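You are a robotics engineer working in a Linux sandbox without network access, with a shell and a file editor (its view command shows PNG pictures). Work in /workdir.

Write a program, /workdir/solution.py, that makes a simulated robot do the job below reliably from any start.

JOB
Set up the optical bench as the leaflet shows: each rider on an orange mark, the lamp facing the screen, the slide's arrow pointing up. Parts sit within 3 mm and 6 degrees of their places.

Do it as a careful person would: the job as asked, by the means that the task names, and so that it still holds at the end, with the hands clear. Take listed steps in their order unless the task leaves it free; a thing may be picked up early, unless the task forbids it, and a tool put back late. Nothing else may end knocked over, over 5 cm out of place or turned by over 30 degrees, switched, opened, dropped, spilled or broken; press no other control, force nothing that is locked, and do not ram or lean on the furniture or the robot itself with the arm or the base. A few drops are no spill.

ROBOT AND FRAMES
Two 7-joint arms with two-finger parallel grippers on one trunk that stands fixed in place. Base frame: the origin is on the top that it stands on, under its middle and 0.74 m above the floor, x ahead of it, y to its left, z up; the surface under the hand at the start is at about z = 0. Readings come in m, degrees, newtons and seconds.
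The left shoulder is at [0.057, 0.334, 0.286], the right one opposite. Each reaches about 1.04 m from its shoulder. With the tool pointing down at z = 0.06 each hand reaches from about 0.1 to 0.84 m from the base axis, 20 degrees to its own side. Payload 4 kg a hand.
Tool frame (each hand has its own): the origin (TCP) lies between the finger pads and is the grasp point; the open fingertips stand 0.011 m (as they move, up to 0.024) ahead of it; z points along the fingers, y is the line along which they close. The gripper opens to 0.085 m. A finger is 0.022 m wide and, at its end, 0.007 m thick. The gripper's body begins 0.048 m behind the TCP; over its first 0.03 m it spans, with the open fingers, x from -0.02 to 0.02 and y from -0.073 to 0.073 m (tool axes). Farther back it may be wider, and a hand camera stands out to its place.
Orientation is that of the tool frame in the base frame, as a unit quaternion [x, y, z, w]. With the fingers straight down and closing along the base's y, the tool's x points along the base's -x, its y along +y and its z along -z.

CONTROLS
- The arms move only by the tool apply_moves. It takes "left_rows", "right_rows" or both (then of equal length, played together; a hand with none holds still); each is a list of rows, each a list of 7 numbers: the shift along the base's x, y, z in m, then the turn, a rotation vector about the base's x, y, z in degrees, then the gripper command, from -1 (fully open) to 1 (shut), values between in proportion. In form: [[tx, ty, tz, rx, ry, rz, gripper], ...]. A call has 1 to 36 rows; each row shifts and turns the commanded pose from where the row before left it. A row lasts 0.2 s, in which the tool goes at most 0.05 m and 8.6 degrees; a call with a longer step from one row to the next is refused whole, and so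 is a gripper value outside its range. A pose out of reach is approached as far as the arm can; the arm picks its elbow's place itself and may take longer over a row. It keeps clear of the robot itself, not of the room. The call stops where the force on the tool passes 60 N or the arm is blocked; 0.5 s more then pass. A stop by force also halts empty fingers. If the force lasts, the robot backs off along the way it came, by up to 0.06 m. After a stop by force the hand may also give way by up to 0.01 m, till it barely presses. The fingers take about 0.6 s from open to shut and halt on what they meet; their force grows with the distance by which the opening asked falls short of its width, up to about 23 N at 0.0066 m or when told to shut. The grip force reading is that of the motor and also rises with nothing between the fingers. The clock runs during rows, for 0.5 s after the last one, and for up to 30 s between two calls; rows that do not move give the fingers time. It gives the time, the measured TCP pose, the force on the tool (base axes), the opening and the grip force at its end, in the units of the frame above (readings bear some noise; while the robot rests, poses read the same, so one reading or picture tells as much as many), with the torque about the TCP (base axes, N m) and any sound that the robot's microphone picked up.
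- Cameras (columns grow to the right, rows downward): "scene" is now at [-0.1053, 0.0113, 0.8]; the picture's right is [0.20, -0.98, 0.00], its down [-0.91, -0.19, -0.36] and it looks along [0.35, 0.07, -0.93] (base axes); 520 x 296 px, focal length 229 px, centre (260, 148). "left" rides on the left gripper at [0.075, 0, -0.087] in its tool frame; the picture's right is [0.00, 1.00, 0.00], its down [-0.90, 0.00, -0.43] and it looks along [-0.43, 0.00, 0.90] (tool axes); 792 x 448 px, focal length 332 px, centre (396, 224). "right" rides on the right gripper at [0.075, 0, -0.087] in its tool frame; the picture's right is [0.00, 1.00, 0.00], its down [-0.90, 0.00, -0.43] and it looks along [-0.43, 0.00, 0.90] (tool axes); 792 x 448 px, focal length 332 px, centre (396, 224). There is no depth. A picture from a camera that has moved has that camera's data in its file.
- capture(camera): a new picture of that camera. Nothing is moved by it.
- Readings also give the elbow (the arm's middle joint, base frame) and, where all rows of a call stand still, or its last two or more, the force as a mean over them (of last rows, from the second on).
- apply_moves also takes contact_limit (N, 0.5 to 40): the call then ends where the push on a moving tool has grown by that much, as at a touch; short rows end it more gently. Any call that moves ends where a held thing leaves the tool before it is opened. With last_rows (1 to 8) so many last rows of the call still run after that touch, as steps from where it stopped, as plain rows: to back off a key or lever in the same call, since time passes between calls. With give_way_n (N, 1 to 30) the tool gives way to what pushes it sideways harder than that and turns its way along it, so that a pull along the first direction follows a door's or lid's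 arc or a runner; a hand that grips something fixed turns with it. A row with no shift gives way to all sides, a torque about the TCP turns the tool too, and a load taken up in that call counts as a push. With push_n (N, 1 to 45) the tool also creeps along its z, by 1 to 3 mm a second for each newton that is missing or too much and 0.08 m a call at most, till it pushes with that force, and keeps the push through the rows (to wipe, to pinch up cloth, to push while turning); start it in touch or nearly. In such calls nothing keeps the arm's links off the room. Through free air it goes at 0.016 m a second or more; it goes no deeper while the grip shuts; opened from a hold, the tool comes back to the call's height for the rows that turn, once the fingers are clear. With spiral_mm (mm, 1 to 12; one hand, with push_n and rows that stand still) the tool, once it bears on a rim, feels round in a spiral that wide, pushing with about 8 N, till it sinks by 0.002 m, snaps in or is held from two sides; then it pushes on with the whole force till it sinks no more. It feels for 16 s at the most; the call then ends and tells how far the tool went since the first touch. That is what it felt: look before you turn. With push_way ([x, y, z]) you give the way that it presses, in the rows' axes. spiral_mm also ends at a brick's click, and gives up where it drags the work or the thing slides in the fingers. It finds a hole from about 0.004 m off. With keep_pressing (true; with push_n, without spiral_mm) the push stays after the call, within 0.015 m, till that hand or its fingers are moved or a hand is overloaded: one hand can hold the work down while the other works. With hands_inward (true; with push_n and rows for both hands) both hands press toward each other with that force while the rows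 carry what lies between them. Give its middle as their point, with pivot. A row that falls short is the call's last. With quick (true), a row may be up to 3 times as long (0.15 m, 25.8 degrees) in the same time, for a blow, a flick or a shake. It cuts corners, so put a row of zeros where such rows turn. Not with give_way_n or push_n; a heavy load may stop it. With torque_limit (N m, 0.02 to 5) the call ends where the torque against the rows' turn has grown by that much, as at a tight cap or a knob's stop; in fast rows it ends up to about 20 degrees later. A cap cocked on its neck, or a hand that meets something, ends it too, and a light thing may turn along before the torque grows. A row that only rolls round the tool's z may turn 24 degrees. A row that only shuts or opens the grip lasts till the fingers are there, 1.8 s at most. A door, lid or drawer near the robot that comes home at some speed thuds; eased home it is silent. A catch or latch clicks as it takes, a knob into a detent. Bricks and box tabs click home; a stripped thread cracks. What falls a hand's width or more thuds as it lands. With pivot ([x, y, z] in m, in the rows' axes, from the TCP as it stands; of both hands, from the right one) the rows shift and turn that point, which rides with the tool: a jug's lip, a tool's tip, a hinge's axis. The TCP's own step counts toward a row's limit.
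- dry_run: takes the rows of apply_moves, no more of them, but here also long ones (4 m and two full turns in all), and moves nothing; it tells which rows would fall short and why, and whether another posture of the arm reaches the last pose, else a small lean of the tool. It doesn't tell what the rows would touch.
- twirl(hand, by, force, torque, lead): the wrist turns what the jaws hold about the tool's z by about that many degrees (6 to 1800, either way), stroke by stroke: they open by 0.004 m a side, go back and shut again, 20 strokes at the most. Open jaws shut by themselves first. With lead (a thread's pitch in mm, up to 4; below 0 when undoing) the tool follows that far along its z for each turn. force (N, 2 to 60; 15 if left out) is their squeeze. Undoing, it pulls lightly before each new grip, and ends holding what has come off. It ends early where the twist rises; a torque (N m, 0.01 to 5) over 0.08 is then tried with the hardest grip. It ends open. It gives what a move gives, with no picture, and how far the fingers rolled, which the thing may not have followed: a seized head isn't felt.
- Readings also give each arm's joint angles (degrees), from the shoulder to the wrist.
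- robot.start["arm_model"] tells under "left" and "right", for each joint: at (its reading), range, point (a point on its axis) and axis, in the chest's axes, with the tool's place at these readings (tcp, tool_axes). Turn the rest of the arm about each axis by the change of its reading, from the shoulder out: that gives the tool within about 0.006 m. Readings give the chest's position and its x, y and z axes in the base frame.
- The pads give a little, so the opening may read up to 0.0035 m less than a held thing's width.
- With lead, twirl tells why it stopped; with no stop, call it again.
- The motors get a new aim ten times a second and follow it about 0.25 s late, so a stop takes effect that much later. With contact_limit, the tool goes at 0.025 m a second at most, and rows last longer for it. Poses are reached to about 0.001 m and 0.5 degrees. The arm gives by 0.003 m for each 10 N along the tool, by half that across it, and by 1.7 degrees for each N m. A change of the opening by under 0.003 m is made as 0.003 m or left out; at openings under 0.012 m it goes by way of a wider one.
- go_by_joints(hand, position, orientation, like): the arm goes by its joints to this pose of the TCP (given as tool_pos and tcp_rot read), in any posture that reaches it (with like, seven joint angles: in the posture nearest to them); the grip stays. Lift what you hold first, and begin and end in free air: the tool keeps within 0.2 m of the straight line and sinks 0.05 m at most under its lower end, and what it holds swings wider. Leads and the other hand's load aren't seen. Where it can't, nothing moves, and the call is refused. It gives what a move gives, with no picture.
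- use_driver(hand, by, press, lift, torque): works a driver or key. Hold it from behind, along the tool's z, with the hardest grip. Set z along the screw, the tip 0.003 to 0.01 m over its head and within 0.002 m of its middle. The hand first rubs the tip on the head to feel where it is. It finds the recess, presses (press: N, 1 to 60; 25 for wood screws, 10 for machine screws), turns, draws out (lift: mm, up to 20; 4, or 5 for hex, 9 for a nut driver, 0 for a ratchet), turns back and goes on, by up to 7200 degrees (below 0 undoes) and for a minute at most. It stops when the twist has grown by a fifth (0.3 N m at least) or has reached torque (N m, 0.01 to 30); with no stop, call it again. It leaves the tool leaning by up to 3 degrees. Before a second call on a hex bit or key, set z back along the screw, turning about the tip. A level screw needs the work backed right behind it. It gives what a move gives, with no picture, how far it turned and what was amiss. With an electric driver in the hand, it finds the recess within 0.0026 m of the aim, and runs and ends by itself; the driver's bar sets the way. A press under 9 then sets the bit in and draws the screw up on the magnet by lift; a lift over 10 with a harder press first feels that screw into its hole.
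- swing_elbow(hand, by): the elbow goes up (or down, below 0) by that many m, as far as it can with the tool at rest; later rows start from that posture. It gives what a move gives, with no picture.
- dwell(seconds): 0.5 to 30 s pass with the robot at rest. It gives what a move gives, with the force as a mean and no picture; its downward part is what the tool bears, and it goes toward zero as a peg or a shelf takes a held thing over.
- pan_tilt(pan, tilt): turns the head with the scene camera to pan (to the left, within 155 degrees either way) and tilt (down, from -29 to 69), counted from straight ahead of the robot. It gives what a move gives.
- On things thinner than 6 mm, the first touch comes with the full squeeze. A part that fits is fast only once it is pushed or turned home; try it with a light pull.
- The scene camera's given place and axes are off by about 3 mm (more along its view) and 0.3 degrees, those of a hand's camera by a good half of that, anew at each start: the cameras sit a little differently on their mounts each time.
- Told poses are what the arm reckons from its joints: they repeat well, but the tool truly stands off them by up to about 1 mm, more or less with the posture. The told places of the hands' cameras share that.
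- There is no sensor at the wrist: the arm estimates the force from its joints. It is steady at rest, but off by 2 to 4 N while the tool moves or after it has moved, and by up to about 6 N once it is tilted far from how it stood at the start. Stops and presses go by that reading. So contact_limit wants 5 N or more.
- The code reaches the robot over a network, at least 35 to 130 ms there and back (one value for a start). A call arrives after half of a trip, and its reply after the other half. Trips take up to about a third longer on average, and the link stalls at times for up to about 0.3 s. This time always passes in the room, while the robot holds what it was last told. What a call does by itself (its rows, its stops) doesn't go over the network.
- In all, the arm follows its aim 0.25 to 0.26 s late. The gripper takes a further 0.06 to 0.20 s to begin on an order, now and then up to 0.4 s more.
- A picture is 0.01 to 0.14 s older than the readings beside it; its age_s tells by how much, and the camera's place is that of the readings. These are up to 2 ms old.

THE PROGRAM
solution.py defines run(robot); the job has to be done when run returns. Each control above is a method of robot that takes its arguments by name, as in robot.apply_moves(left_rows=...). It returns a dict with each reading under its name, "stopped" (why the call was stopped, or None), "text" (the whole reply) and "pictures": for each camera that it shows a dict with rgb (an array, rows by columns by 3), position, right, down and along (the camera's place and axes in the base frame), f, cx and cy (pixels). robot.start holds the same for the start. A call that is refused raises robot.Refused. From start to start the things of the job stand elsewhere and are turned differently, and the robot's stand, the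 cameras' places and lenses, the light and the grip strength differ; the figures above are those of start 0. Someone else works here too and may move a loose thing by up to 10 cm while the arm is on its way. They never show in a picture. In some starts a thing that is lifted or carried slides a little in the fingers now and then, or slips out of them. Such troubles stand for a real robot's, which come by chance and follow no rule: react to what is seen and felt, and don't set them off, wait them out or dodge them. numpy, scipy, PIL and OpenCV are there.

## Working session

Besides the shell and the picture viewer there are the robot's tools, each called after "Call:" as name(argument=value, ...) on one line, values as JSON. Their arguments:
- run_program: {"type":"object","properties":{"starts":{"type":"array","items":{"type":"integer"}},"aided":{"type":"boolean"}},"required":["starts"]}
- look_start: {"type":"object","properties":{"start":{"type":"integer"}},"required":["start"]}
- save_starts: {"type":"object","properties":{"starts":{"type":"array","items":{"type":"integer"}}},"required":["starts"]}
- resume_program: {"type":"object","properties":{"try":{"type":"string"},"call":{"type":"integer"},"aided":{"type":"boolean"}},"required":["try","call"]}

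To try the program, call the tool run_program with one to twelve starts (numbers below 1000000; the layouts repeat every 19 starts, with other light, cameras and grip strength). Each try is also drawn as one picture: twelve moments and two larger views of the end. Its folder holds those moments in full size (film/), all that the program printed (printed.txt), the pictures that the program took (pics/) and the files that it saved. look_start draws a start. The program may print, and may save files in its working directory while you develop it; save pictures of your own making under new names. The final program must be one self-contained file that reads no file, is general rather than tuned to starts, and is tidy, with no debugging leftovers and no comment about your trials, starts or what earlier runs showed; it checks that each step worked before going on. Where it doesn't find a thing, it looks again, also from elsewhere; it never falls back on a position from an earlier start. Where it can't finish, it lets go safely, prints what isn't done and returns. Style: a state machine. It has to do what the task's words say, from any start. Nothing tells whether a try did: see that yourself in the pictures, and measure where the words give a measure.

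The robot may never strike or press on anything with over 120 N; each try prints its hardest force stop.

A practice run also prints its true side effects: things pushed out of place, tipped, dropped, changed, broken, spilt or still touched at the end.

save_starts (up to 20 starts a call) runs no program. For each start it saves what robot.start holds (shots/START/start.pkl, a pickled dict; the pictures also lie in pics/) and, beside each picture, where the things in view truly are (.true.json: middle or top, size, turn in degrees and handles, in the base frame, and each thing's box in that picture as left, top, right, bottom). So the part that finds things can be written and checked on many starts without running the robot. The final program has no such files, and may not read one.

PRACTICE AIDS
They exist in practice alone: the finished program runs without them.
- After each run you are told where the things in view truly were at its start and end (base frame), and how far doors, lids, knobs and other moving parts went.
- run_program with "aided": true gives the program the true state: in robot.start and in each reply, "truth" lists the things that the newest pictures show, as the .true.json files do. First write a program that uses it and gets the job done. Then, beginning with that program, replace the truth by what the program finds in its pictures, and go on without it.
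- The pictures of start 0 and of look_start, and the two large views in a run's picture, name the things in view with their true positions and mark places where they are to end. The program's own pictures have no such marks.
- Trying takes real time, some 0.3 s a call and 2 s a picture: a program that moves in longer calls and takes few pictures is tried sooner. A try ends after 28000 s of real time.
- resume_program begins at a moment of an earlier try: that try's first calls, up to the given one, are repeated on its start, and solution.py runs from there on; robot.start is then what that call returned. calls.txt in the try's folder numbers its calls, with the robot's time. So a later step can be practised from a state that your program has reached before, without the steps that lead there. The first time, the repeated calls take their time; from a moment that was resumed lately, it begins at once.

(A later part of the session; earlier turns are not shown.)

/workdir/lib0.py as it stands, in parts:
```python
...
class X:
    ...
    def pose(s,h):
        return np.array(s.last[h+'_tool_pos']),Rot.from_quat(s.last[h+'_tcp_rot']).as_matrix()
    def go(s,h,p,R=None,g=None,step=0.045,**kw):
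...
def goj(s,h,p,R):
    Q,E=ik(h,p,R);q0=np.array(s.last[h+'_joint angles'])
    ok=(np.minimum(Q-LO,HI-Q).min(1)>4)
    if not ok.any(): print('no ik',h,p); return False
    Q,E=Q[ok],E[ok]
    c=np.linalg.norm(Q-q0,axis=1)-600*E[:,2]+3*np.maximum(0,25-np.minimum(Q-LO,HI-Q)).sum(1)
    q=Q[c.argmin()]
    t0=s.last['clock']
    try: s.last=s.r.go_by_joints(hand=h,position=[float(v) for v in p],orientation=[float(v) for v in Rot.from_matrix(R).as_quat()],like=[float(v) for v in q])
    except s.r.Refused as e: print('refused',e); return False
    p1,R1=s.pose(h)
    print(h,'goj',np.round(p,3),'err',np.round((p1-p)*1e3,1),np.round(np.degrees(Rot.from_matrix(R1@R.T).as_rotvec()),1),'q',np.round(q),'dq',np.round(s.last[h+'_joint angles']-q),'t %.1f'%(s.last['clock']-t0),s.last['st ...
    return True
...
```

View /workdir/pics/a.png

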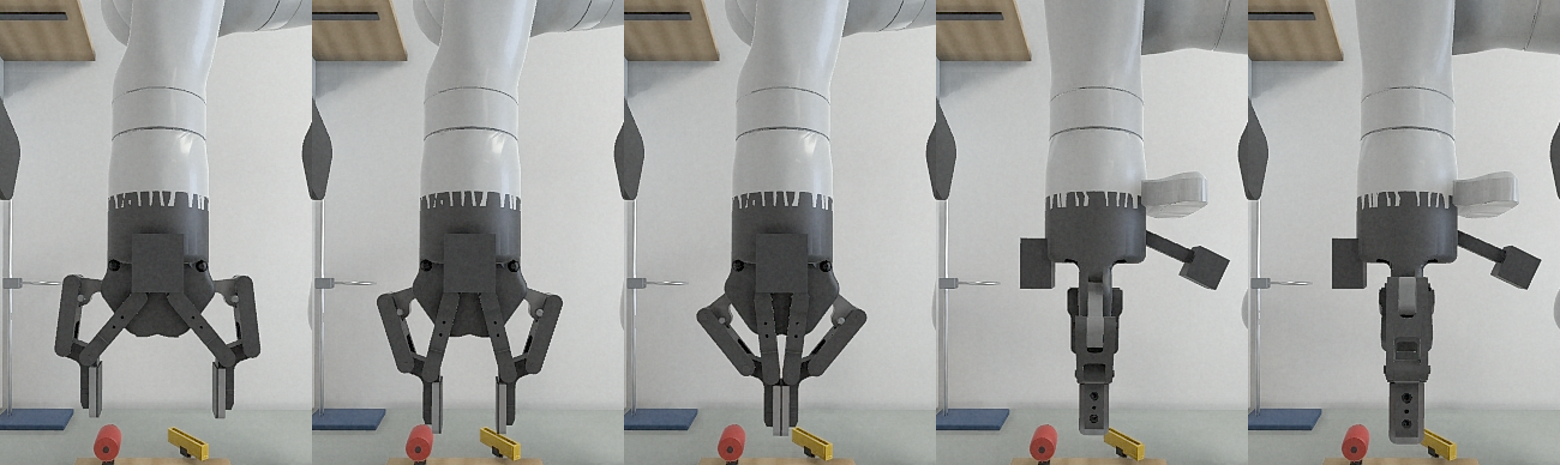

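View /workdir/pics/b.png

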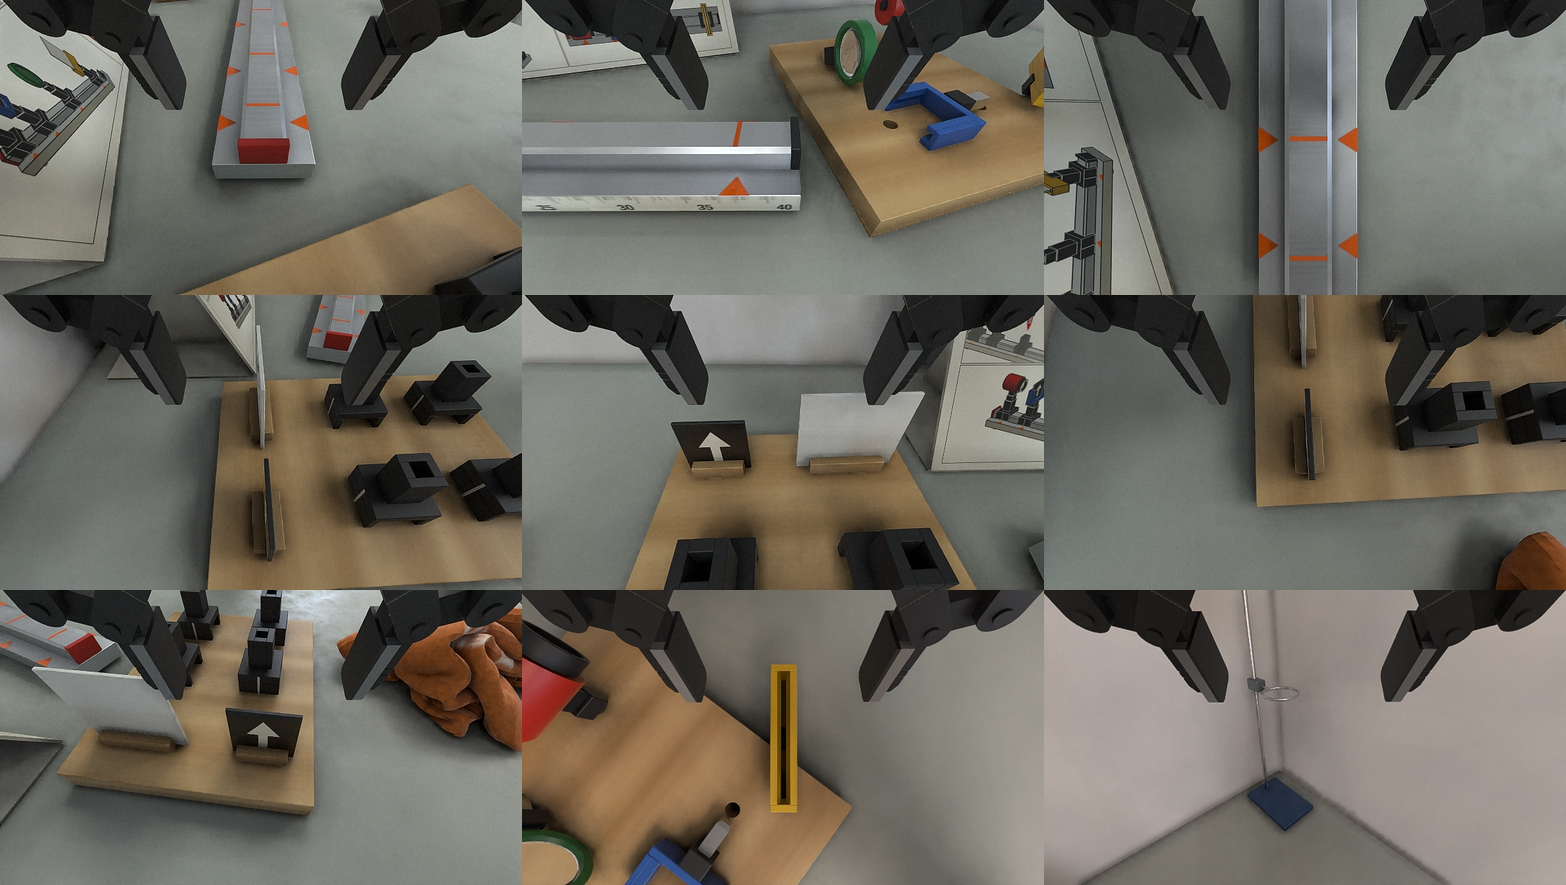

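```bash
mkdir -p /workdir/src && cd /workdir
cat > src/a_geometry.py <<'E'
"""Sets up an optical bench: riders onto the rail's marks, optics into the riders, plates into the optics.

Every part is a union of convex solids. The same models serve to find the parts in the pictures,
to choose grasps that keep clear of everything, and to line a held part up with its seat.
"""
import itertools
from dataclasses import dataclass, field
from enum import Enum, IntEnum, auto
from functools import lru_cache

import cv2
import numpy as np
from scipy.spatial import ConvexHull
from scipy.spatial.transform import Rotation

MM = 0.001
DEG = np.pi / 180
X, Y, Z = np.eye(3)


# ---------------------------------------------------------------- poses (4 x 4 matrices)

def pose(position=(0, 0, 0), axes=None):
    matrix = np.eye(4)
    matrix[:3, 3] = position
    if axes is not None:
        matrix[:3, :3] = axes
    return matrix


def spin(vector):
    return cv2.Rodrigues(np.asarray(vector, float))[0]


def turn(axis, degrees):
    return pose(axes=spin(np.asarray(axis) * degrees * DEG))


def spin_of(matrix):
    return Rotation.from_matrix(matrix[:3, :3]).as_rotvec()


def inverse(matrix):
    return pose(-matrix[:3, :3].T @ matrix[:3, 3], matrix[:3, :3].T)


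def carry(matrix, points):
    return np.asarray(points) @ matrix[:3, :3].T + matrix[:3, 3]


def shifted(matrix, step):
    return pose(step) @ matrix


def unit(vectors):
    vectors = np.asarray(vectors, float)
    return vectors / (np.linalg.norm(vectors, axis=-1, keepdims=True) + 1e-12)


def length(vectors):
    return np.linalg.norm(vectors, axis=-1)


def angle_between(first, second):
    """The turn from one pose to the other, in degrees."""
    cosine = (np.sum(first[:3, :3] * second[:3, :3]) - 1) / 2
    return np.arccos(np.clip(cosine, -1, 1)) / DEG


def heading(matrix):
    return np.arctan2(matrix[1, 0], matrix[0, 0]) / DEG


def upright(position, degrees):
    return pose(position) @ turn(Z, degrees)


# ---------------------------------------------------------------- shapes

class Paint(IntEnum):
    NONE = 0
    RED = 1
    GREEN = 2
    BLUE = 3
    YELLOW = 4
    ORANGE = 5
    WOOD = 6
    BLACK = 7
    WHITE = 8
    METAL = 9
    ROBOT = 10


class Solid:
    """The convex hull of some corners, given in mm."""

    def __init__(self, corners, paint):
        self.corners = np.asarray(corners, float) * MM
        self.paint = paint
        hull = ConvexHull(self.corners)
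        self.volume = hull.volume
        same = np.abs(hull.equations[:, None] - hull.equations).max(2) < 1e-6
        self.planes = hull.equations[np.unique(same.argmax(1))]

    def edges(self):
        on = np.abs(self.corners @ self.planes[:, :3].T + self.planes[:, 3]) < 1e-7
        for i, j in zip(*np.nonzero(np.triu(on.astype(int) @ on.T >= 2, 1))):
            yield self.corners[i], self.corners[j]


def box(xs, ys, zs, paint):
    return Solid(list(itertools.product(xs, ys, zs)), paint)


def prism(outline, axis, span, paint):
    return Solid([np.insert(np.asarray(p, float), axis, s) for p in outline for s in span], paint)


def circle(radius, height, sides=24):
    angles = (np.arange(sides) + 0.5) * 2 * np.pi / sides
    radius = radius * (1 + (np.pi / sides) ** 2 / 4)
    return np.c_[radius * np.cos(angles), height + radius * np.sin(angles)]


def both(low, high):
    return (low, high), (-high, -low)


class Shape:
    """A rigid union of solids, with points along its edges and boxes that enclose it."""

    def __init__(self, solids, spacing=2.5 * MM):
        self.solids = solids
        self.spacing = spacing
        self.planes = np.vstack([s.planes for s in solids])
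        self.owner = np.repeat(np.arange(len(solids)), [len(s.planes) for s in solids])
        self.paints = np.array([s.paint for s in solids])
        self.corners = np.vstack([s.corners for s in solids])
        self.low, self.high = self.corners.min(0), self.corners.max(0)
        self.middle = (self.low + self.high) / 2
        self.radius = length(self.corners - self.middle).max()
        self.centres = np.array([s.corners.mean(0) for s in solids])
        self.radii = np.array([length(s.corners - c).max() for s, c in zip(solids, self.centres)])
        self._edges = None

    def edge_points(self):
        if self._edges is None:
            points, ways = [], []
            for start, end in (edge for solid in self.solids for edge in solid.edges()):
                count = int(length(end - start) / self.spacing + 0.4)
                points += [start + (end - start) * (k + 0.5) / count for k in range(count)]
                ways += [unit(end - start)] * count
            first = np.unique(np.round(points, 5), axis=0, return_index=True)[1]
            self._edges = np.array(points)[first], np.array(ways)[first]
        return self._edges

    def cast(self, origin, rays):
        """Distance, paint and surface normal where each unit ray first meets the shape."""
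        depth, paint, normal = np.full(len(rays), np.inf), np.zeros(len(rays), int), np.zeros((len(rays), 3))
        toward = self.centres - origin
        near = np.sum(toward ** 2, 1) - np.maximum(rays @ toward.T, 0) ** 2 < self.radii ** 2
        for k in np.nonzero(near.any(0))[0]:
            rows, planes = np.nonzero(near[:, k])[0], self.solids[k].planes
            slope = rays[rows] @ planes[:, :3].T + 1e-12
            reach = -(planes[:, :3] @ origin + planes[:, 3]) / slope
            entries = np.where(slope < 0, reach, -np.inf)
            enter, leave = entries.max(1), np.where(slope > 0, reach, np.inf).min(1)
            hit = (enter < leave) & (enter > 0) & (enter < depth[rows])
            rows = rows[hit]
            depth[rows], paint[rows], normal[rows] = enter[hit], self.paints[k], planes[entries[hit].argmax(1), :3]
        return depth, paint, normal
E
cat > src/b_models.py <<'E'


# ---------------------------------------------------------------- the kit (mm)
# Optics: the origin is under the collar, z up the stem, x along the light.

def stem():
    tip = [(x * half, y * half, z) for half, z in ((3.5, -24), (5, -21.5), (5, 0)) for x in (-1, 1) for y in (-1, 1)]
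    return [Solid(tip, Paint.METAL), box((-9, 9), (-9, 9), (0, 14), Paint.BLACK)]


def lamp_shape():
    return Shape(stem() + [
        box((-7, 7), (-6, 6), (14, 26), Paint.BLACK),
        prism(circle(20, 45), 0, (-24, 20), Paint.RED),
        prism(circle(16, 45), 0, (20, 30), Paint.BLACK),
        prism(circle(5, 45, 12), 0, (-26, -24), Paint.BLACK)])


def frame_shape():
    solids = stem() + [box((-8, 8), (-30, 30), (14, 20), Paint.BLUE)]
    for side in (-1, 1):
        solids.append(box((-8, 8), (26 * side, 30 * side), (20, 54), Paint.BLUE))
        for face in (-1, 1):
            cheek = [(8 * face, 20), (2 * face, 20), (2 * face, 50), (4.5 * face, 54), (8 * face, 54)]
            solids.append(prism(cheek, 1, (19.5 * side, 26 * side), Paint.BLUE))
    return Shape(solids)


def lens_shape():
    outer, inner = circle(28, 45), circle(22, 45)
    ring = [prism([outer[k - 1], outer[k], inner[k], inner[k - 1]], 0, (-6, 6), Paint.GREEN) for k in range(24)]
    return Shape(stem() + [box((-5, 5), (-6, 6), (14, 17.5), Paint.BLACK)] + ring)


def clip_shape():
    solids = stem() + [box((-8, 8), (-45, 45), (8, 14), Paint.YELLOW)]
    for side in (-1, 1):
        solids.append(box((-8, 8), (41 * side, 45 * side), (14, 32), Paint.YELLOW))
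        wall = [(8 * side, 14), (2 * side, 14), (2 * side, 28), (4.5 * side, 32), (8 * side, 32)]
        solids.append(prism(wall, 1, (-41, 41), Paint.YELLOW))
    return Shape(solids)


def slide_shape():
    """The origin is in the middle of the lower edge, x across the plate, z the way the arrow points."""
    return Shape([box((-1.5, 1.5), (-25, 25), (0, 50), Paint.BLACK),
                  box((-1.6, 1.6), (-3.5, 3.5), (8, 26), Paint.WHITE),
                  prism([(-12, 26), (12, 26), (0, 42)], 0, (-1.6, 1.6), Paint.WHITE)])


def screen_shape():
    return Shape([box((-1.5, 1.5), (-40, 40), (0, 70), Paint.WHITE)])


def rider_shape():
    """The origin is between the feet, x along the rail."""
    solids = [box((-20, 20), (-22, 22), (14, 22), Paint.BLACK)]
    for side in (-1, 1):
        solids += [box((-20, 20), (16 * side, 22 * side), (0, 14), Paint.BLACK),
                   box((-11, 11), (5.5 * side, 11 * side), (22, 50), Paint.BLACK),
                   box((5.5 * side, 11 * side), (-5.5, 5.5), (22, 50), Paint.BLACK),
                   box((-1, 1), (22 * side, 22.2 * side), (0, 22), Paint.WHITE)]
    return Shape(solids)


def rail_shape(marks=()):
    """The origin is under the middle, x from the red end to the black one."""
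    ridge = [(y * half, z) for half, z in ((15.5, 12), (15.5, 28), (12.5, 32)) for y in (-1, 1)]
    solids = [box((-210, 210), (-35, 35), (0, 12), Paint.METAL), prism(ridge, 0, (-205, 205), Paint.METAL),
              box((-210, -205), (-15.5, 15.5), (12, 42), Paint.RED),
              box((205, 210), (-15.5, 15.5), (12, 42), Paint.BLACK)]
    for x in np.asarray(marks) / MM:
        solids.append(box((x - 1.5, x + 1.5), (-12, 12), (32, 32.2), Paint.ORANGE))
        solids += [prism([(x - 8, 34.5 * side), (x + 8, 34.5 * side), (x, 21 * side)], 2, (12, 12.2), Paint.ORANGE)
                   for side in (-1, 1)]
    return Shape(solids, 4 * MM)


def board_shape():
    return Shape([box((-100, 100), (-130, 130), (0, 22), Paint.WOOD)], 6 * MM)


# ---------------------------------------------------------------- the hand (mm, tool frame)

def finger_advance(width):
    """How far the fingertips stand ahead of the TCP at this opening."""
    return np.sqrt(0.05715 ** 2 - (width / 2 - 0.0049) ** 2) - 0.04305 + 0.0105


@lru_cache(maxsize=64)
def hand_shape(opening_mm):
    half, tip = opening_mm / 2, finger_advance(opening_mm * MM) / MM
    swing = np.arctan2(half - 4.9, tip + 32.55)
    crank = np.array([30.6, -86.5]) + 31.7 * np.array([np.cos(0.83 - swing), np.sin(0.83 - swing)])
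    knuckle, hinge = np.array([half + 7.8, tip - 44]), np.array([half + 23, tip - 47])
    solids = []
    for side in (-1, 1):
        def bar(points, radius, depth):
            outline = [(side * (p[0] + y), p[1] + z) for p in points for y, z in circle(radius, 0, 8)]
            return prism(outline, 0, (-depth, depth), Paint.ROBOT)

        pad = [(x * across, z) for across, z in ((11, tip - 37.5), (11, tip - 4), (9.8, tip - 1.2), (7, tip))
               for x in (-1, 1)]
        solids += [prism(pad, 1, (side * half, side * (half + 6.5)), Paint.ROBOT),
                   box((-7.5, 7.5), (side * (half + 6.5), side * (half + 13)), (tip - 40, tip - 6), Paint.ROBOT),
                   bar([knuckle, hinge], 7, 14), bar([knuckle, (12.7, -76)], 6, 19.5), bar([hinge, crank], 7, 14)]
    palm = [(y * across, z) for across, z in ((16, -48), (43, -80), (38, -110)) for y in (-1, 1)]
    return Shape(solids + [prism(palm, 0, (-18, 18), Paint.ROBOT)])
E
cat > src/c_vision.py <<'E'


# ---------------------------------------------------------------- pictures

@dataclass(eq=False)
class Body:
    """A shape with a pose: in the base frame, or in the tool frame of the hand that holds it."""
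    name: str
    shape: Shape
    pose: np.ndarray
    hand: str = None


class View:
    """One picture, with the camera's pose and the state of both hands at that moment."""

    def __init__(self, picture, camera, hand, tools, widths, balance):
        self.camera, self.hand, self.tools = camera, hand, dict(tools)
        self.focal, self.centre = picture["f"], np.array([picture["cx"], picture["cy"]]) - 0.5
        self.size = np.array(picture["rgb"].shape[1::-1])
        self.hands = [Body("hand", hand_shape(round(w / MM, 1)), np.eye(4), h) for h, w in widths.items()]
        self.colour = picture["rgb"].astype(np.float32) * np.float32(balance)
        self.tone = cv2.GaussianBlur(np.sqrt(self.colour + 4) * 16, (0, 0), 0.6)
        self._likeness = {}

    def likeness(self, paint):
        if paint not in self._likeness:
            self._likeness[paint] = paint_likeness(self.colour, paint)
        return self._likeness[paint]

    def placed(self, body):
        return body.pose if body.hand is None else self.tools[body.hand] @ body.pose

    def project(self, points):
        local = carry(inverse(self.camera), points)
        depth = local[..., 2]
        return local[..., :2] / np.maximum(depth, 1e-3)[..., None] * self.focal + self.centre, depth

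    def rays(self, pixels):
        flat = (np.asarray(pixels, float) - self.centre) / self.focal
        return unit(np.c_[flat, np.ones(len(flat))]) @ self.camera[:3, :3].T

    def on_level(self, pixels, height):
        rays, eye = self.rays(pixels), self.camera[:3, 3]
        return eye + rays * ((height - eye[2]) / np.minimum(rays[:, 2], -1e-3))[:, None]

    def inside(self, pixels, border=0):
        return np.all((pixels >= border) & (pixels <= self.size - 1 - border), -1)

    def cast(self, bodies, pixels):
        """Per pixel: distance, paint, normal and index of the nearest of the bodies (-1 for none)."""
        rays, count = self.rays(pixels), len(pixels)
        depth, paint, normal, which = np.full(count, np.inf), np.zeros(count, int), np.zeros((count, 3)), np.full(count, -1)
        for k, body in enumerate(bodies):
            placed = self.placed(body)
            found = body.shape.cast(carry(inverse(placed), self.camera[:3, 3]), rays @ placed[:3, :3])
            nearer = found[0] < depth
            depth[nearer], paint[nearer], which[nearer] = found[0][nearer], found[1][nearer], k
            normal[nearer] = found[2][nearer] @ placed[:3, :3].T
        return depth, paint, normal, which


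def sample(image, pixels):
    grid = np.asarray(pixels, np.float32).reshape(len(pixels), -1, 2)
    values = cv2.remap(image, grid, None, cv2.INTER_LINEAR, borderMode=cv2.BORDER_REPLICATE)
    return values.reshape(np.shape(pixels)[:-1] + image.shape[2:])


def ramp(values, start, end):
    return np.clip((values - start) / (end - start), 0, 1)


def paint_likeness(colour, paint):
    """How much each pixel looks like the paint, from 0 to 1. The colours are balanced on the table top."""
    red, green, blue = cv2.split(cv2.GaussianBlur(colour, (0, 0), 0.7) + 6)
    warm, cold, bright = np.log(red / green), np.log(blue / green), np.maximum(np.maximum(red, green), blue)
    if paint == Paint.RED:
        return ramp(warm, 0.35, 0.75) * ramp(cold, -0.55, -0.3)
    if paint == Paint.GREEN:
        return ramp(-warm, 0.15, 0.45) * ramp(-cold, 0.03, 0.18)
    if paint == Paint.BLUE:
        return ramp(cold - warm, 0.35, 0.75) * ramp(cold, 0.12, 0.3)
    if paint == Paint.YELLOW:
        return ramp(-cold - warm, 0.3, 0.65) * ramp(warm, 0.6, 0.45) * ramp(warm, 0.0, 0.1)
    if paint == Paint.ORANGE:
        return ramp(warm, 0.3, 0.6) * ramp(-cold, 0.3, 0.6)
    if paint == Paint.WOOD:
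        return ramp(warm - cold, 0.25, 0.5) * ramp(warm, 0.75, 0.6) * ramp(-cold - warm, 0.65, 0.4)
    grey = ramp(np.hypot(warm, cold), 0.6, 0.35)
    if paint == Paint.BLACK:
        return ramp(bright, 105, 55) * grey
    return ramp(np.minimum(np.minimum(red, green), blue), 120, 190) * grey


# ---------------------------------------------------------------- fitting models to edges

@dataclass(eq=False)
class Freedom:
    """How far a pose may move in a fit: a frame, and the spread along and about its axes."""
    frame: np.ndarray
    spread: np.ndarray
    step: np.ndarray = field(default_factory=lambda: np.zeros(6))

    def motion(self):
        return self.frame @ pose(self.step[:3], spin(self.step[3:])) @ inverse(self.frame)

    def slopes(self, points, pulls, parent=np.eye(4)):
        frame = parent @ self.frame
        axes, pivot = frame[:3, :3], frame[:3, 3] + frame[:3, :3] @ self.step[:3]
        return np.c_[pulls @ axes, np.cross(points - pivot, pulls) @ axes]


def freedom(frame, shifts_mm, turns_deg):
    return Freedom(frame, np.r_[np.ones(3) * shifts_mm * MM, np.ones(3) * turns_deg * DEG])


def free_about_middle(body, shifts_mm, turns_deg):
    return freedom(body.pose @ pose(body.shape.middle), np.array(shifts_mm), np.array(turns_deg))


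class Trace:
    """The edges of one body that one view shows, and where the picture has them."""

    def __init__(self, view, body, others, fine):
        self.view, self.body = view, body
        self.points, self.ways = body.shape.edge_points()
        world, pixels, normals = self.project()
        keep = view.inside(pixels, 5) & (view.project(world)[1] > 0.04)
        bodies = [body] + [b for b in list(others) + view.hands if b is not body and b.shape is not body.shape
                           or b is not body and b.name != "hand"]
        keep[keep] = view.cast(bodies, pixels[keep])[0] > length(world[keep] - view.camera[:3, 3]) - 0.4 * MM
        offsets = np.array([-3, -0.6, 0.6, 3])
        probes = pixels[keep, None] + normals[keep, None] * offsets[:, None]
        depth, paint, facing, which = (a.reshape((-1, 4) + a.shape[1:]) for a in view.cast(bodies, probes.reshape(-1, 2)))
        distance = length(world[keep] - view.camera[:3, 3])[:, None]
        covered = ((which > 0) & (depth < distance + 3 * MM) & (paint == Paint.ROBOT)).any(1)
        if body.name != "hand":
            paint = np.where(paint == Paint.ROBOT, Paint.BLACK, paint)
        outline = paint[:, 1] != paint[:, 2]
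        crease = (np.sum(facing[:, 1] * facing[:, 2], 1) < 0.8) & (paint == paint[:, :1]).all(1)
        crease &= (np.sum(facing[:, :2].prod(1), 1) > 0.9) & (np.sum(facing[:, 2:].prod(1), 1) > 0.9)
        use = (outline | crease & fine) & (which[:, 1:3] == 0).any(1) & ~covered
        self.points, self.ways = self.points[keep][use], self.ways[keep][use]
        self.sides, self.outline = paint[use, 1:3], outline[use]
        self.own = which[use, 1:3] == 0

    def project(self):
        placed = self.view.placed(self.body)
        world = carry(placed, self.points)
        pixels = self.view.project(world)[0]
        along = unit(self.view.project(world + self.ways @ placed[:3, :3].T * MM)[0] - pixels)
        return world, pixels, along[:, ::-1] * (-1, 1)

    def search(self, reach):
        """Looks across each edge, up to so many pixels to either side, for the step that its paints predict."""
        _, pixels, self.normals = self.project()
        offsets = np.arange(-reach - 2, reach + 2.1, 0.5)
        line = pixels[:, None] + self.normals[:, None] * offsets[:, None]
        along = self.normals[:, None, ::-1] * (1, -1)
        tone = sum(sample(self.view.tone, line + along * k) for k in (-1.2, 0, 1.2)) / 3
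        step = length(tone[:, 5:-3] - tone[:, 3:-5])
        gate, gated = np.zeros_like(step), np.zeros(len(step), bool)
        for side, sign in ((0, 1), (1, -1)):
            for paint in set(self.sides[self.outline & self.own[:, side], side]) - {Paint.METAL, Paint.ROBOT}:
                rows = self.outline & self.own[:, side] & (self.sides[:, side] == paint)
                like = sample(self.view.likeness(paint), line[rows])
                gate[rows] = np.maximum(gate[rows], sign * (like[:, :-8] - like[:, 8:]))
                gated |= rows
        gate = np.where(gated[:, None], ramp(gate, -0.02, 0.5), 0.6)
        peak = np.zeros_like(step, bool)
        peak[:, 1:-1] = (step[:, 1:-1] >= step[:, :-2]) & (step[:, 1:-1] > step[:, 2:])
        merit = peak * gate * step / (step + 12) * ramp(step, 2, 5)
        best = np.clip((merit * np.exp(-0.5 * (offsets[4:-4] / reach) ** 2)).argmax(1), 1, step.shape[1] - 2)
        rows = np.arange(len(best))
        before, at, after = (step[rows, best + k] for k in (-1, 0, 1))
        between = np.clip((before - after) / np.minimum(before - 2 * at + after, -1e-6) / 2, -1, 1)
        self.found = pixels + self.normals * (offsets[4:-4][best] + between * 0.5)[:, None]
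        self.weight = merit[rows, best]

    def misses(self):
        """Distances to the found edges in pixels, the points, and how the distances change as these move."""
        world = carry(self.view.placed(self.body), self.points)
        pixels, depth = self.view.project(world)
        pulls = np.c_[self.normals * self.view.focal, -np.sum(self.normals * (pixels - self.view.centre), 1)]
        return np.sum(self.normals * (pixels - self.found), 1), world, pulls / depth[:, None] @ self.view.camera[:3, :3].T

    def agreeing(self):
        return (np.abs(self.misses()[0]) < 1.2) & (self.weight > 0.15)


@dataclass
class Fit:
    traces: list
    doubts: dict

    def support(self, body, view=None):
        """The share of the body's painted outline that was found where the model has it, and its length."""
        hits = [t.agreeing()[t.outline & ((t.sides != Paint.METAL) & t.own).any(1)] for t in self.traces
                if t.body is body and view in (None, t.view)]
        hits = np.concatenate(hits) if hits else np.zeros(0)
        return hits.sum() / (len(hits) + 2), len(hits)


def fit(free, views, others=(), drifting=None, reaches=(9, 6, 4, 3, 2, 2)):
    """Moves the bodies in free (body: Freedom) and the cameras in drifting (view: Freedom) onto the edges seen."""
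    drifting = drifting or {}
    unknowns = list({id(f): f for f in [*free.values(), *drifting.values()]}.values())
    columns = {id(f): slice(6 * k, 6 * k + 6) for k, f in enumerate(unknowns)}
    prior = np.concatenate([f.spread for f in unknowns]) ** -2
    poses, cameras = {b: b.pose for b in free}, {v: v.camera for v in drifting}
    scene = list(free) + [b for b in others if b not in free]
    traces, information = [], np.diag(prior)
    for k, reach in enumerate(reaches):
        if k % 2 == 0 or reach > 5:
            traces = [Trace(view, body, scene, reach <= 3) for view in views for body in free]
            traces = [t for t in traces if len(t.points) > 3]
        for trace in traces:
            trace.search(reach)
        for scale in (reach, reach * 0.6, reach * 0.4):
            information = np.diag(prior)
            gradient = prior * np.concatenate([f.step for f in unknowns])
            for trace in traces:
                miss, world, pulls = trace.misses()
                body, view = trace.body, trace.view
                slopes = np.zeros((len(miss), len(prior)))
                parent = np.eye(4) if body.hand is None else view.tools[body.hand]
                slopes[:, columns[id(free[body])]] = free[body].slopes(world, pulls, parent)
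                if view in drifting:
                    slopes[:, columns[id(drifting[view])]] = -drifting[view].slopes(world, pulls)
                weight = trace.weight / (1 + (miss / scale) ** 2) ** 2 / max(1, scale)
                information = information + slopes.T @ (slopes * weight[:, None])
                gradient = gradient + slopes.T @ (miss * weight)
            change = np.linalg.solve(information, -gradient)
            for f in unknowns:
                f.step = f.step + change[columns[id(f)]]
            for body in free:
                body.pose = free[body].motion() @ poses[body]
            for view in drifting:
                view.camera = drifting[view].motion() @ cameras[view]
    covariance = np.linalg.inv(information)
    return Fit(traces, {b: covariance[columns[id(f)], columns[id(f)]] for b, f in free.items()})
E
cat > build.py <<'E'
import glob,sys
src=''.join(open(f).read() for f in sorted(glob.glob('/workdir/src/*.py')))
open('/workdir/sol.py','w').write(src)
if len(sys.argv)>1:
    extra=''.join('\n\n'+open(f).read() for f in sys.argv[1:] if f!='final')
    open('/workdir/solution.py','w').write(src+extra)
E
cat > dv.py <<'E'
import pickle,json,numpy as np,cv2
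from sol import *
from PIL import Image
np.set_printoptions(precision=2,suppress=True,linewidth=170)
def toolpose(r,h): return pose(r[h+'_tool_pos'],Rotation.from_quat(r[h+'_tcp_rot']).as_matrix())
def campose(p): return pose(p['position'],Rotation.from_matrix(np.array([p['right'],p['down'],p['along']]).T).as_matrix())
def mkview(p,r,hand=None,bal=None):
    tools={h:toolpose(r,h) for h in('left','right')}
    if hand is None: hand=min(tools,key=lambda h:length(tools[h][:3,3]-p['position']))
    v=View(p,campose(p),hand,tools,{h:r[h+'_width'] for h in tools},np.ones(3) if bal is None else bal); v.rgb=p['rgb']; return v
def load(f,bal=None):
    d=pickle.load(open(f+'.pkl','rb')); v=mkview(d['pic'],d['read'],bal=bal); v.truth=d['truth']; return v
def overlay(view,traces,size=400,box=None,pad=12,dots=True):
    ts=[t for t in traces if t.view is view]
    px=np.vstack([t.project()[1] for t in ts]) if ts else np.array([[0,0],view.size])
    if box is None:
        c=(px.min(0)+px.max(0))/2; h=(px.max(0)-px.min(0)).max()/2+pad; box=(c[0]-h,c[1]-h,2*h)
    s=size/box[2]
    M=np.array([[s,0,-box[0]*s],[0,s,-box[1]*s]])
    img=np.clip(255*(np.clip(view.colour,0,255)/255.)**0.65,0,255).astype(np.uint8)
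    im=cv2.warpAffine(img,M,(size,size),flags=cv2.INTER_CUBIC)
    if dots:
      for t in ts:
        ok=t.agreeing()
        for p,o in zip(t.project()[1],ok):
            q=(M@np.r_[p,1])*16
            cv2.circle(im,(int(q[0]),int(q[1])),18,(0,255,255) if o else (255,0,255),-1,cv2.LINE_AA,4)
    return im[::-1,::-1]
def sheet(ims,cols,out='pics/a.png'):
    h=max(i.shape[0] for i in ims);w=max(i.shape[1] for i in ims)
    W=np.zeros((h*((len(ims)+cols-1)//cols),w*cols,3),np.uint8)
    for k,i in enumerate(ims): W[(k//cols)*h:(k//cols)*h+i.shape[0],(k%cols)*w:(k%cols)*w+i.shape[1]]=i
    Image.fromarray(W).save(out)
def show(T): return 'p=%s r=%s'%(np.round(T[:3,3]/MM,1),np.round(Rotation.from_matrix(T[:3,:3]).as_euler('xyz',degrees=True),1))
def edge_report(res,body,minn=6):
    """least squares shift of each model plane (mm), with the poses held"""
    sh=body.shape; A=[];b=[];w=[]
    for t in res.traces:
        if t.body is not body: continue
        miss,world,pulls=t.misses(); pl=t.view.placed(body); g=pulls@pl[:3,:3]
        for m,p,gg,wt in zip(miss,t.points,g,t.weight):
            if wt<0.1: continue
            row=np.zeros(len(sh.planes))
            for k,s in enumerate(sh.solids):
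                d=s.planes[:,:3]@p+s.planes[:,3]
                on=np.nonzero(abs(d)<1e-6)[0]
                if len(on)==2 and d.max()<1e-6:
                    N=s.planes[on,:3]; row[np.nonzero(sh.owner==k)[0][on]]=gg@np.linalg.pinv(N)*MM; break
            A.append(row);b.append(-m);w.append(wt/(1+m*m/2))
    A=np.array(A);b=np.array(b);w=np.array(w)
    x=np.linalg.solve(A.T@(A*w[:,None])+np.eye(A.shape[1])*0.5,A.T@(b*w))
    n=(abs(A)>0.5).sum(0)
    for k,s in enumerate(sh.solids):
        o=[]
        for i in np.nonzero(sh.owner==k)[0]:
            pl=sh.planes[i]
            if abs(pl[:3]).max()>0.9999 and n[i]>=minn:
                a=abs(pl[:3]).argmax(); sg=np.sign(pl[a]); o.append((a,'%s %.1f>%.1f'%('xyz'[a],-pl[3]*sg/MM,(-pl[3]/MM+x[i])*sg)))
        ii=[i for i in np.nonzero(sh.owner==k)[0] if abs(sh.planes[i][:3]).max()<0.9999 and n[i]>=2]
        if o and (len(sh.solids)<20 or s.paint!=Paint.GREEN or k%6==0): print('  ',s.paint.name,'; '.join(t for _,t in sorted(o)),'| oblique %.2f'%np.mean(x[ii]) if ii else '')
E
cat > t1.py <<'E'
from dv import *
ims=[]
def held(name,shape,d,T0,hand):
    vs=[load(f'{d}/{name}{i}') for i in range(4)]
    b=Body(name,shape,T0,hand)
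    drift={v:freedom(pose(v.tools[hand][:3,3]),2,0.2) for v in vs}
    r=fit({b:free_about_middle(b,10,10)},vs,drifting=drift,reaches=(14,12,9,6,4,3,3,3))
    print(name,show(b.pose),r.support(b),[f.step[:3]/MM for f in drift.values()])
    edge_report(r,b)
    ims.extend(overlay(v,r.traces,390) for v in vs[:2]+vs[3:])
F=turn(Y,180)
held('rider',rider_shape(),'runs/004_start6',pose((0,0,0.0677))@F,'left')
held('lamp',lamp_shape(),'runs/004_start6',pose((0,0,0.060))@F@turn(Z,180),'right')
held('frame',frame_shape(),'runs/005_start16',pose((0,0,0.057))@F,'right')
held('lens',lens_shape(),'runs/005_start16',pose((0,0,0.060))@F,'right')
held('clip',clip_shape(),'runs/005_start16',pose((0,0,0.047))@F@turn(Z,90),'right')
sheet(ims[:12],4)
E
python build.py && time python t1.py
```

```text
Traceback (most recent call last):
  File "/workdir/t1.py", line 12, in <module>
    held('rider',rider_shape(),'runs/004_start6',pose((0,0,0.0677))@F,'left')
    ~~~~^^^^^^^^^^^^^^^^^^^^^^^^^^^^^^^^^^^^^^^^^^^^^^^^^^^^^^^^^^^^^^^^^^^^^
  File "/workdir/t1.py", line 4, in held
    vs=[load(f'{d}/{name}{i}') for i in range(4)]
        ~~~~^^^^^^^^^^^^^^^^^^
  File "/workdir/dv.py", line 12, in load
    d=pickle.load(open(f+'.pkl','rb')); v=mkview(d['pic'],d['read'],bal=bal); v.truth=d['truth']; return v
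                                          ~~~~~~^^^^^^^^^^^^^^^^^^^^^^^^^^^^
  File "/workdir/dv.py", line 8, in mkview
    tools={h:toolpose(r,h) for h in('left','right')}
             ~~~~~~~~^^^^^
  File "/workdir/dv.py", line 5, in toolpose
    def toolpose(r,h): return pose(r[h+'_tool_pos'],Rotation.from_quat(r[h+'_tcp_rot']).as_matrix())
                                   ~^^^^^^^^^^^^^^^
KeyError: 'left_tool_pos'

real	0m0.479s
user	0m0.509s
sys	0m0.075s
```

View /workdir/pics/a.png

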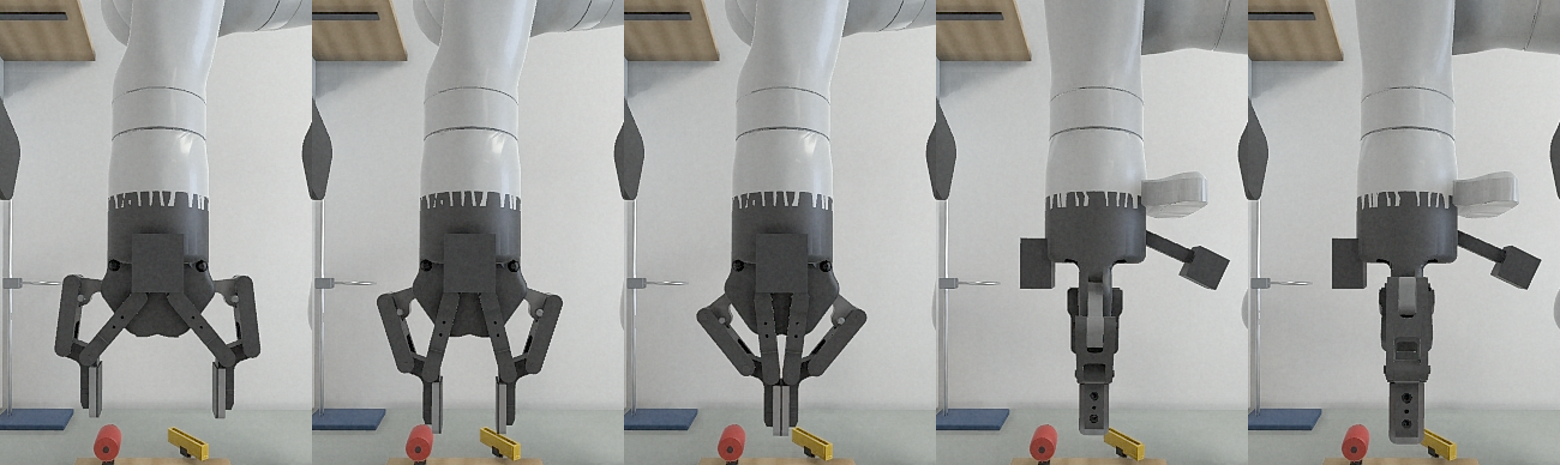

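```bash
cd /workdir && python - <<'E'
import re
s=open('dv.py').read()
s=s.replace("""    d=pickle.load(open(f+'.pkl','rb')); v=mkview(d['pic'],d['read'],bal=bal); v.truth=d['truth']; return v""",
"""    d=pickle.load(open(f+'.pkl','rb')); p=d['pic']; C=campose(p)
    tools={'own':C@inverse(MOUNT),'other':pose((0,0,9)) if other is None else other}
    v=View(p,C,'own',tools,{'own':w,'other':wo},np.ones(3) if bal is None else bal); v.rgb=p['rgb']; v.truth=d['truth']; return v""").replace("def load(f,bal=None):","""_a=np.radians(25.46)
MOUNT=pose((0.075,0,-0.087),np.array([[0,1,0],[-np.cos(_a),0,-np.sin(_a)],[-np.sin(_a),0,np.cos(_a)]]).T)
DOWN=turn(Y,180)
def load(f,bal=None,other=None,w=0.085,wo=0.085):""")
open('dv.py','w').write(s)
E
cat > t1.py <<'E'
from dv import *
ims=[]
def held(name,shape,d,T0,zc,yaws,w):
    O=pose((0.36,0,0.3+zc))
    Rs=[turn(Z,y)@DOWN for y in yaws]+[turn(X,-35)@turn(Z,-30)@DOWN if name=='rider' else turn(X,30)@turn(Z,30)@DOWN]
    vs=[load(f'{d}/{name}{i}',other=O@Rs[i],wo=w) for i in range(4)]
    b=Body(name,shape,T0,'other')
    drift={v:freedom(pose(O[:3,3]),2,0.4) for v in vs}
    r=fit({b:free_about_middle(b,10,10)},vs,drifting=drift,reaches=(14,12,9,6,4,3,3,3))
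    print(name,show(b.pose),r.support(b),[f.step[:3]/MM for f in drift.values()])
    edge_report(r,b)
    ims.extend(overlay(v,r.traces,390) for v in vs[:2]+vs[3:])
F=turn(Y,180)
held('rider',rider_shape(),'runs/004_start6',pose((0,0,0.0677))@F,0.03,[-90,-45,0],0.022)
held('lamp',lamp_shape(),'runs/004_start6',pose((0,0,0.060))@F@turn(Z,180),0.04,[0,45,90],0.04)
held('frame',frame_shape(),'runs/005_start16',pose((0,0,0.057))@F,0.05,[90,45,0],0.06)
held('lens',lens_shape(),'runs/005_start16',pose((0,0,0.060))@F,0.045,[90,45,0],0.056)
held('clip',clip_shape(),'runs/005_start16',pose((0,0,0.047))@F@turn(Z,90),0.04,[90,45,0],0.016)
sheet(ims[:12],4)
E
time python t1.py
```

```text
rider p=[ 1.   2.4 68.8] r=[ 180.     0.4 -179.8] (np.float64(0.9598470363288719), 521) [array([ 1.08, -1.94,  0.53]), array([ 0.87, -0.36, -0.44]), array([-2.23, -0.79,  1.79]), array([-0.84, -1.36, -1.29])]
   BLACK x -20.0>-19.9; x 20.0>20.0; y -22.0>-22.0; y 22.0>22.0; z 14.0>14.2; z 22.0>21.9 
   BLACK x -20.0>-19.9; x 20.0>20.1; y -16.0>-15.8; y -22.0>-22.2; z 0.0>0.1 
   BLACK x -11.0>-11.0; x 11.0>11.1; y -11.0>-11.0; z 22.0>22.1 
   WHITE x -1.0>-1.2; x 1.0>1.1; y -22.0>-22.1; y -22.2>-22.1 
   BLACK x -20.0>-20.1; x 20.0>20.0; y 16.0>15.9; y 22.0>22.1; z -0.0>0.1; z 14.0>13.8 
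   BLACK x 11.0>10.9; y 11.0>11.1 
   BLACK z 50.0>50.3 
lamp p=[ 0.7  0.4 61.2] r=[179.5   0.1  -0.5] (np.float64(0.69377990430622), 625) [array([-0.56,  0.61,  0.82]), array([ 0.29,  0.16, -0.76]), array([0.77, 0.73, 0.27]), array([-0.52,  0.12, -0.26])]
   METAL x -5.0>-5.0; x 5.0>5.0; y -5.0>-5.1; y 5.0>5.1; z -24.0>-24.2; z 0.0>-0.2 | oblique 0.02
   BLACK x -9.0>-8.8; x 9.0>8.8; y -9.0>-8.9; y 9.0>8.6; z -0.0>0.1; z 14.0>13.5 
   BLACK x -7.0>-7.2; x 7.0>7.8; y -6.0>-6.0; y 6.0>5.9; z 26.0>26.0 
   RED x -24.0>-24.0; x 20.0>19.0; y -19.9>-20.0; y 19.9>20.0; z 25.1>25.2; z 64.9>64.6 | oblique -0.03
   BLACK x 30.0>30.0; z 29.1>29.1 | oblique -0.03
   BLACK x -26.0>-26.0 | oblique 0.07
frame p=[ 0.1  0.4 55.3] r=[179.6  -0.7 179.4] (np.float64(0.8521939953810623), 431) [array([ 0.19, -1.83,  0.13]), array([-0.03, -0.55,  0.29]), array([ 1.41,  0.09, -0.97]), array([0.5 , 0.45, 0.82])]
   METAL x -5.0>-5.0; x 5.0>5.2; y -5.0>-5.1; y 5.0>5.0; z -24.0>-24.7; z 0.0>-0.3 | oblique 0.23
   BLACK x -9.0>-8.8; x 9.0>8.8; y -9.0>-8.9; y 9.0>8.9; z -0.0>-0.1; z 14.0>14.0 
   BLUE x -8.0>-7.7; x 8.0>7.9; y -30.0>-29.9; y 30.0>30.1; z 14.0>14.2; z 20.0>19.9 
   BLUE x 8.0>7.9; y -30.0>-29.9 
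   BLUE x -2.0>-2.5; x -8.0>-8.7; y -19.5>-20.3; y -26.0>-27.0; z 54.0>54.2 | oblique -0.06
   BLUE x 2.0>1.9; x 8.0>7.9; y -19.5>-19.6; z 54.0>54.0 | oblique 0.18
   BLUE x -8.0>-8.0; x 8.0>8.0; y 30.0>30.1 
   BLUE x 8.0>8.2; y 19.5>19.8; z 54.0>54.1 
lens p=[-1.6 -2.5 58.3] r=[ 175.     0.6 -179.4] (np.float64(0.8154158215010142), 491) [array([-0.21, -1.68,  0.24]), array([ 0.32, -0.53, -0.67]), array([ 1.89,  1.06, -0.32]), array([ 0.23, -0.89,  0.29])]
   METAL x -5.0>-5.1; x 5.0>5.1; y -5.0>-5.1; y 5.0>5.0; z -24.0>-24.4; z 0.0>-0.2 | oblique 0.10
   BLACK x -9.0>-8.8; x 9.0>8.8; y -9.0>-8.8; y 9.0>8.9; z -0.0>0.0; z 14.0>13.8 
   BLACK y 6.0>5.9; z 17.5>17.7 
   GREEN x 6.0>5.7 | oblique 0.01
   GREEN x 6.0>6.1 | oblique -0.02
   GREEN x 6.0>5.5 | oblique -0.23
   GREEN x -6.0>-5.9; x 6.0>6.0 | oblique 0.10
clip p=[-0.4  1.7 48.6] r=[-179.7   -0.1   90. ] (np.float64(0.8915989159891599), 367) [array([-1.37, -1.87,  0.71]), array([ 0.07, -0.2 , -1.33]), array([ 1.71, -1.44,  0.45]), array([0.11, 0.13, 0.34])]
   METAL x -5.0>-5.0; x 5.0>5.1; y -5.0>-5.1; y 5.0>5.1; z -24.0>-24.3; z 0.0>-0.3 | oblique 0.09
   BLACK x -9.0>-8.9; x 9.0>8.8; y -9.0>-8.8; y 9.0>8.8; z -0.0>0.1; z 14.0>14.0 
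   YELLOW x -8.0>-7.8; x 8.0>8.0; y -45.0>-45.1; y 45.0>44.9; z 8.0>8.0 
   YELLOW x -8.0>-8.0; x 8.0>8.0; y -45.0>-45.0; z 32.0>32.0 
   YELLOW x 8.0>8.0; y 45.0>45.0 
   YELLOW x 8.0>7.8; z 32.0>32.1 
real	0m2.645s
user	0m3.162s
sys	0m0.169s
```

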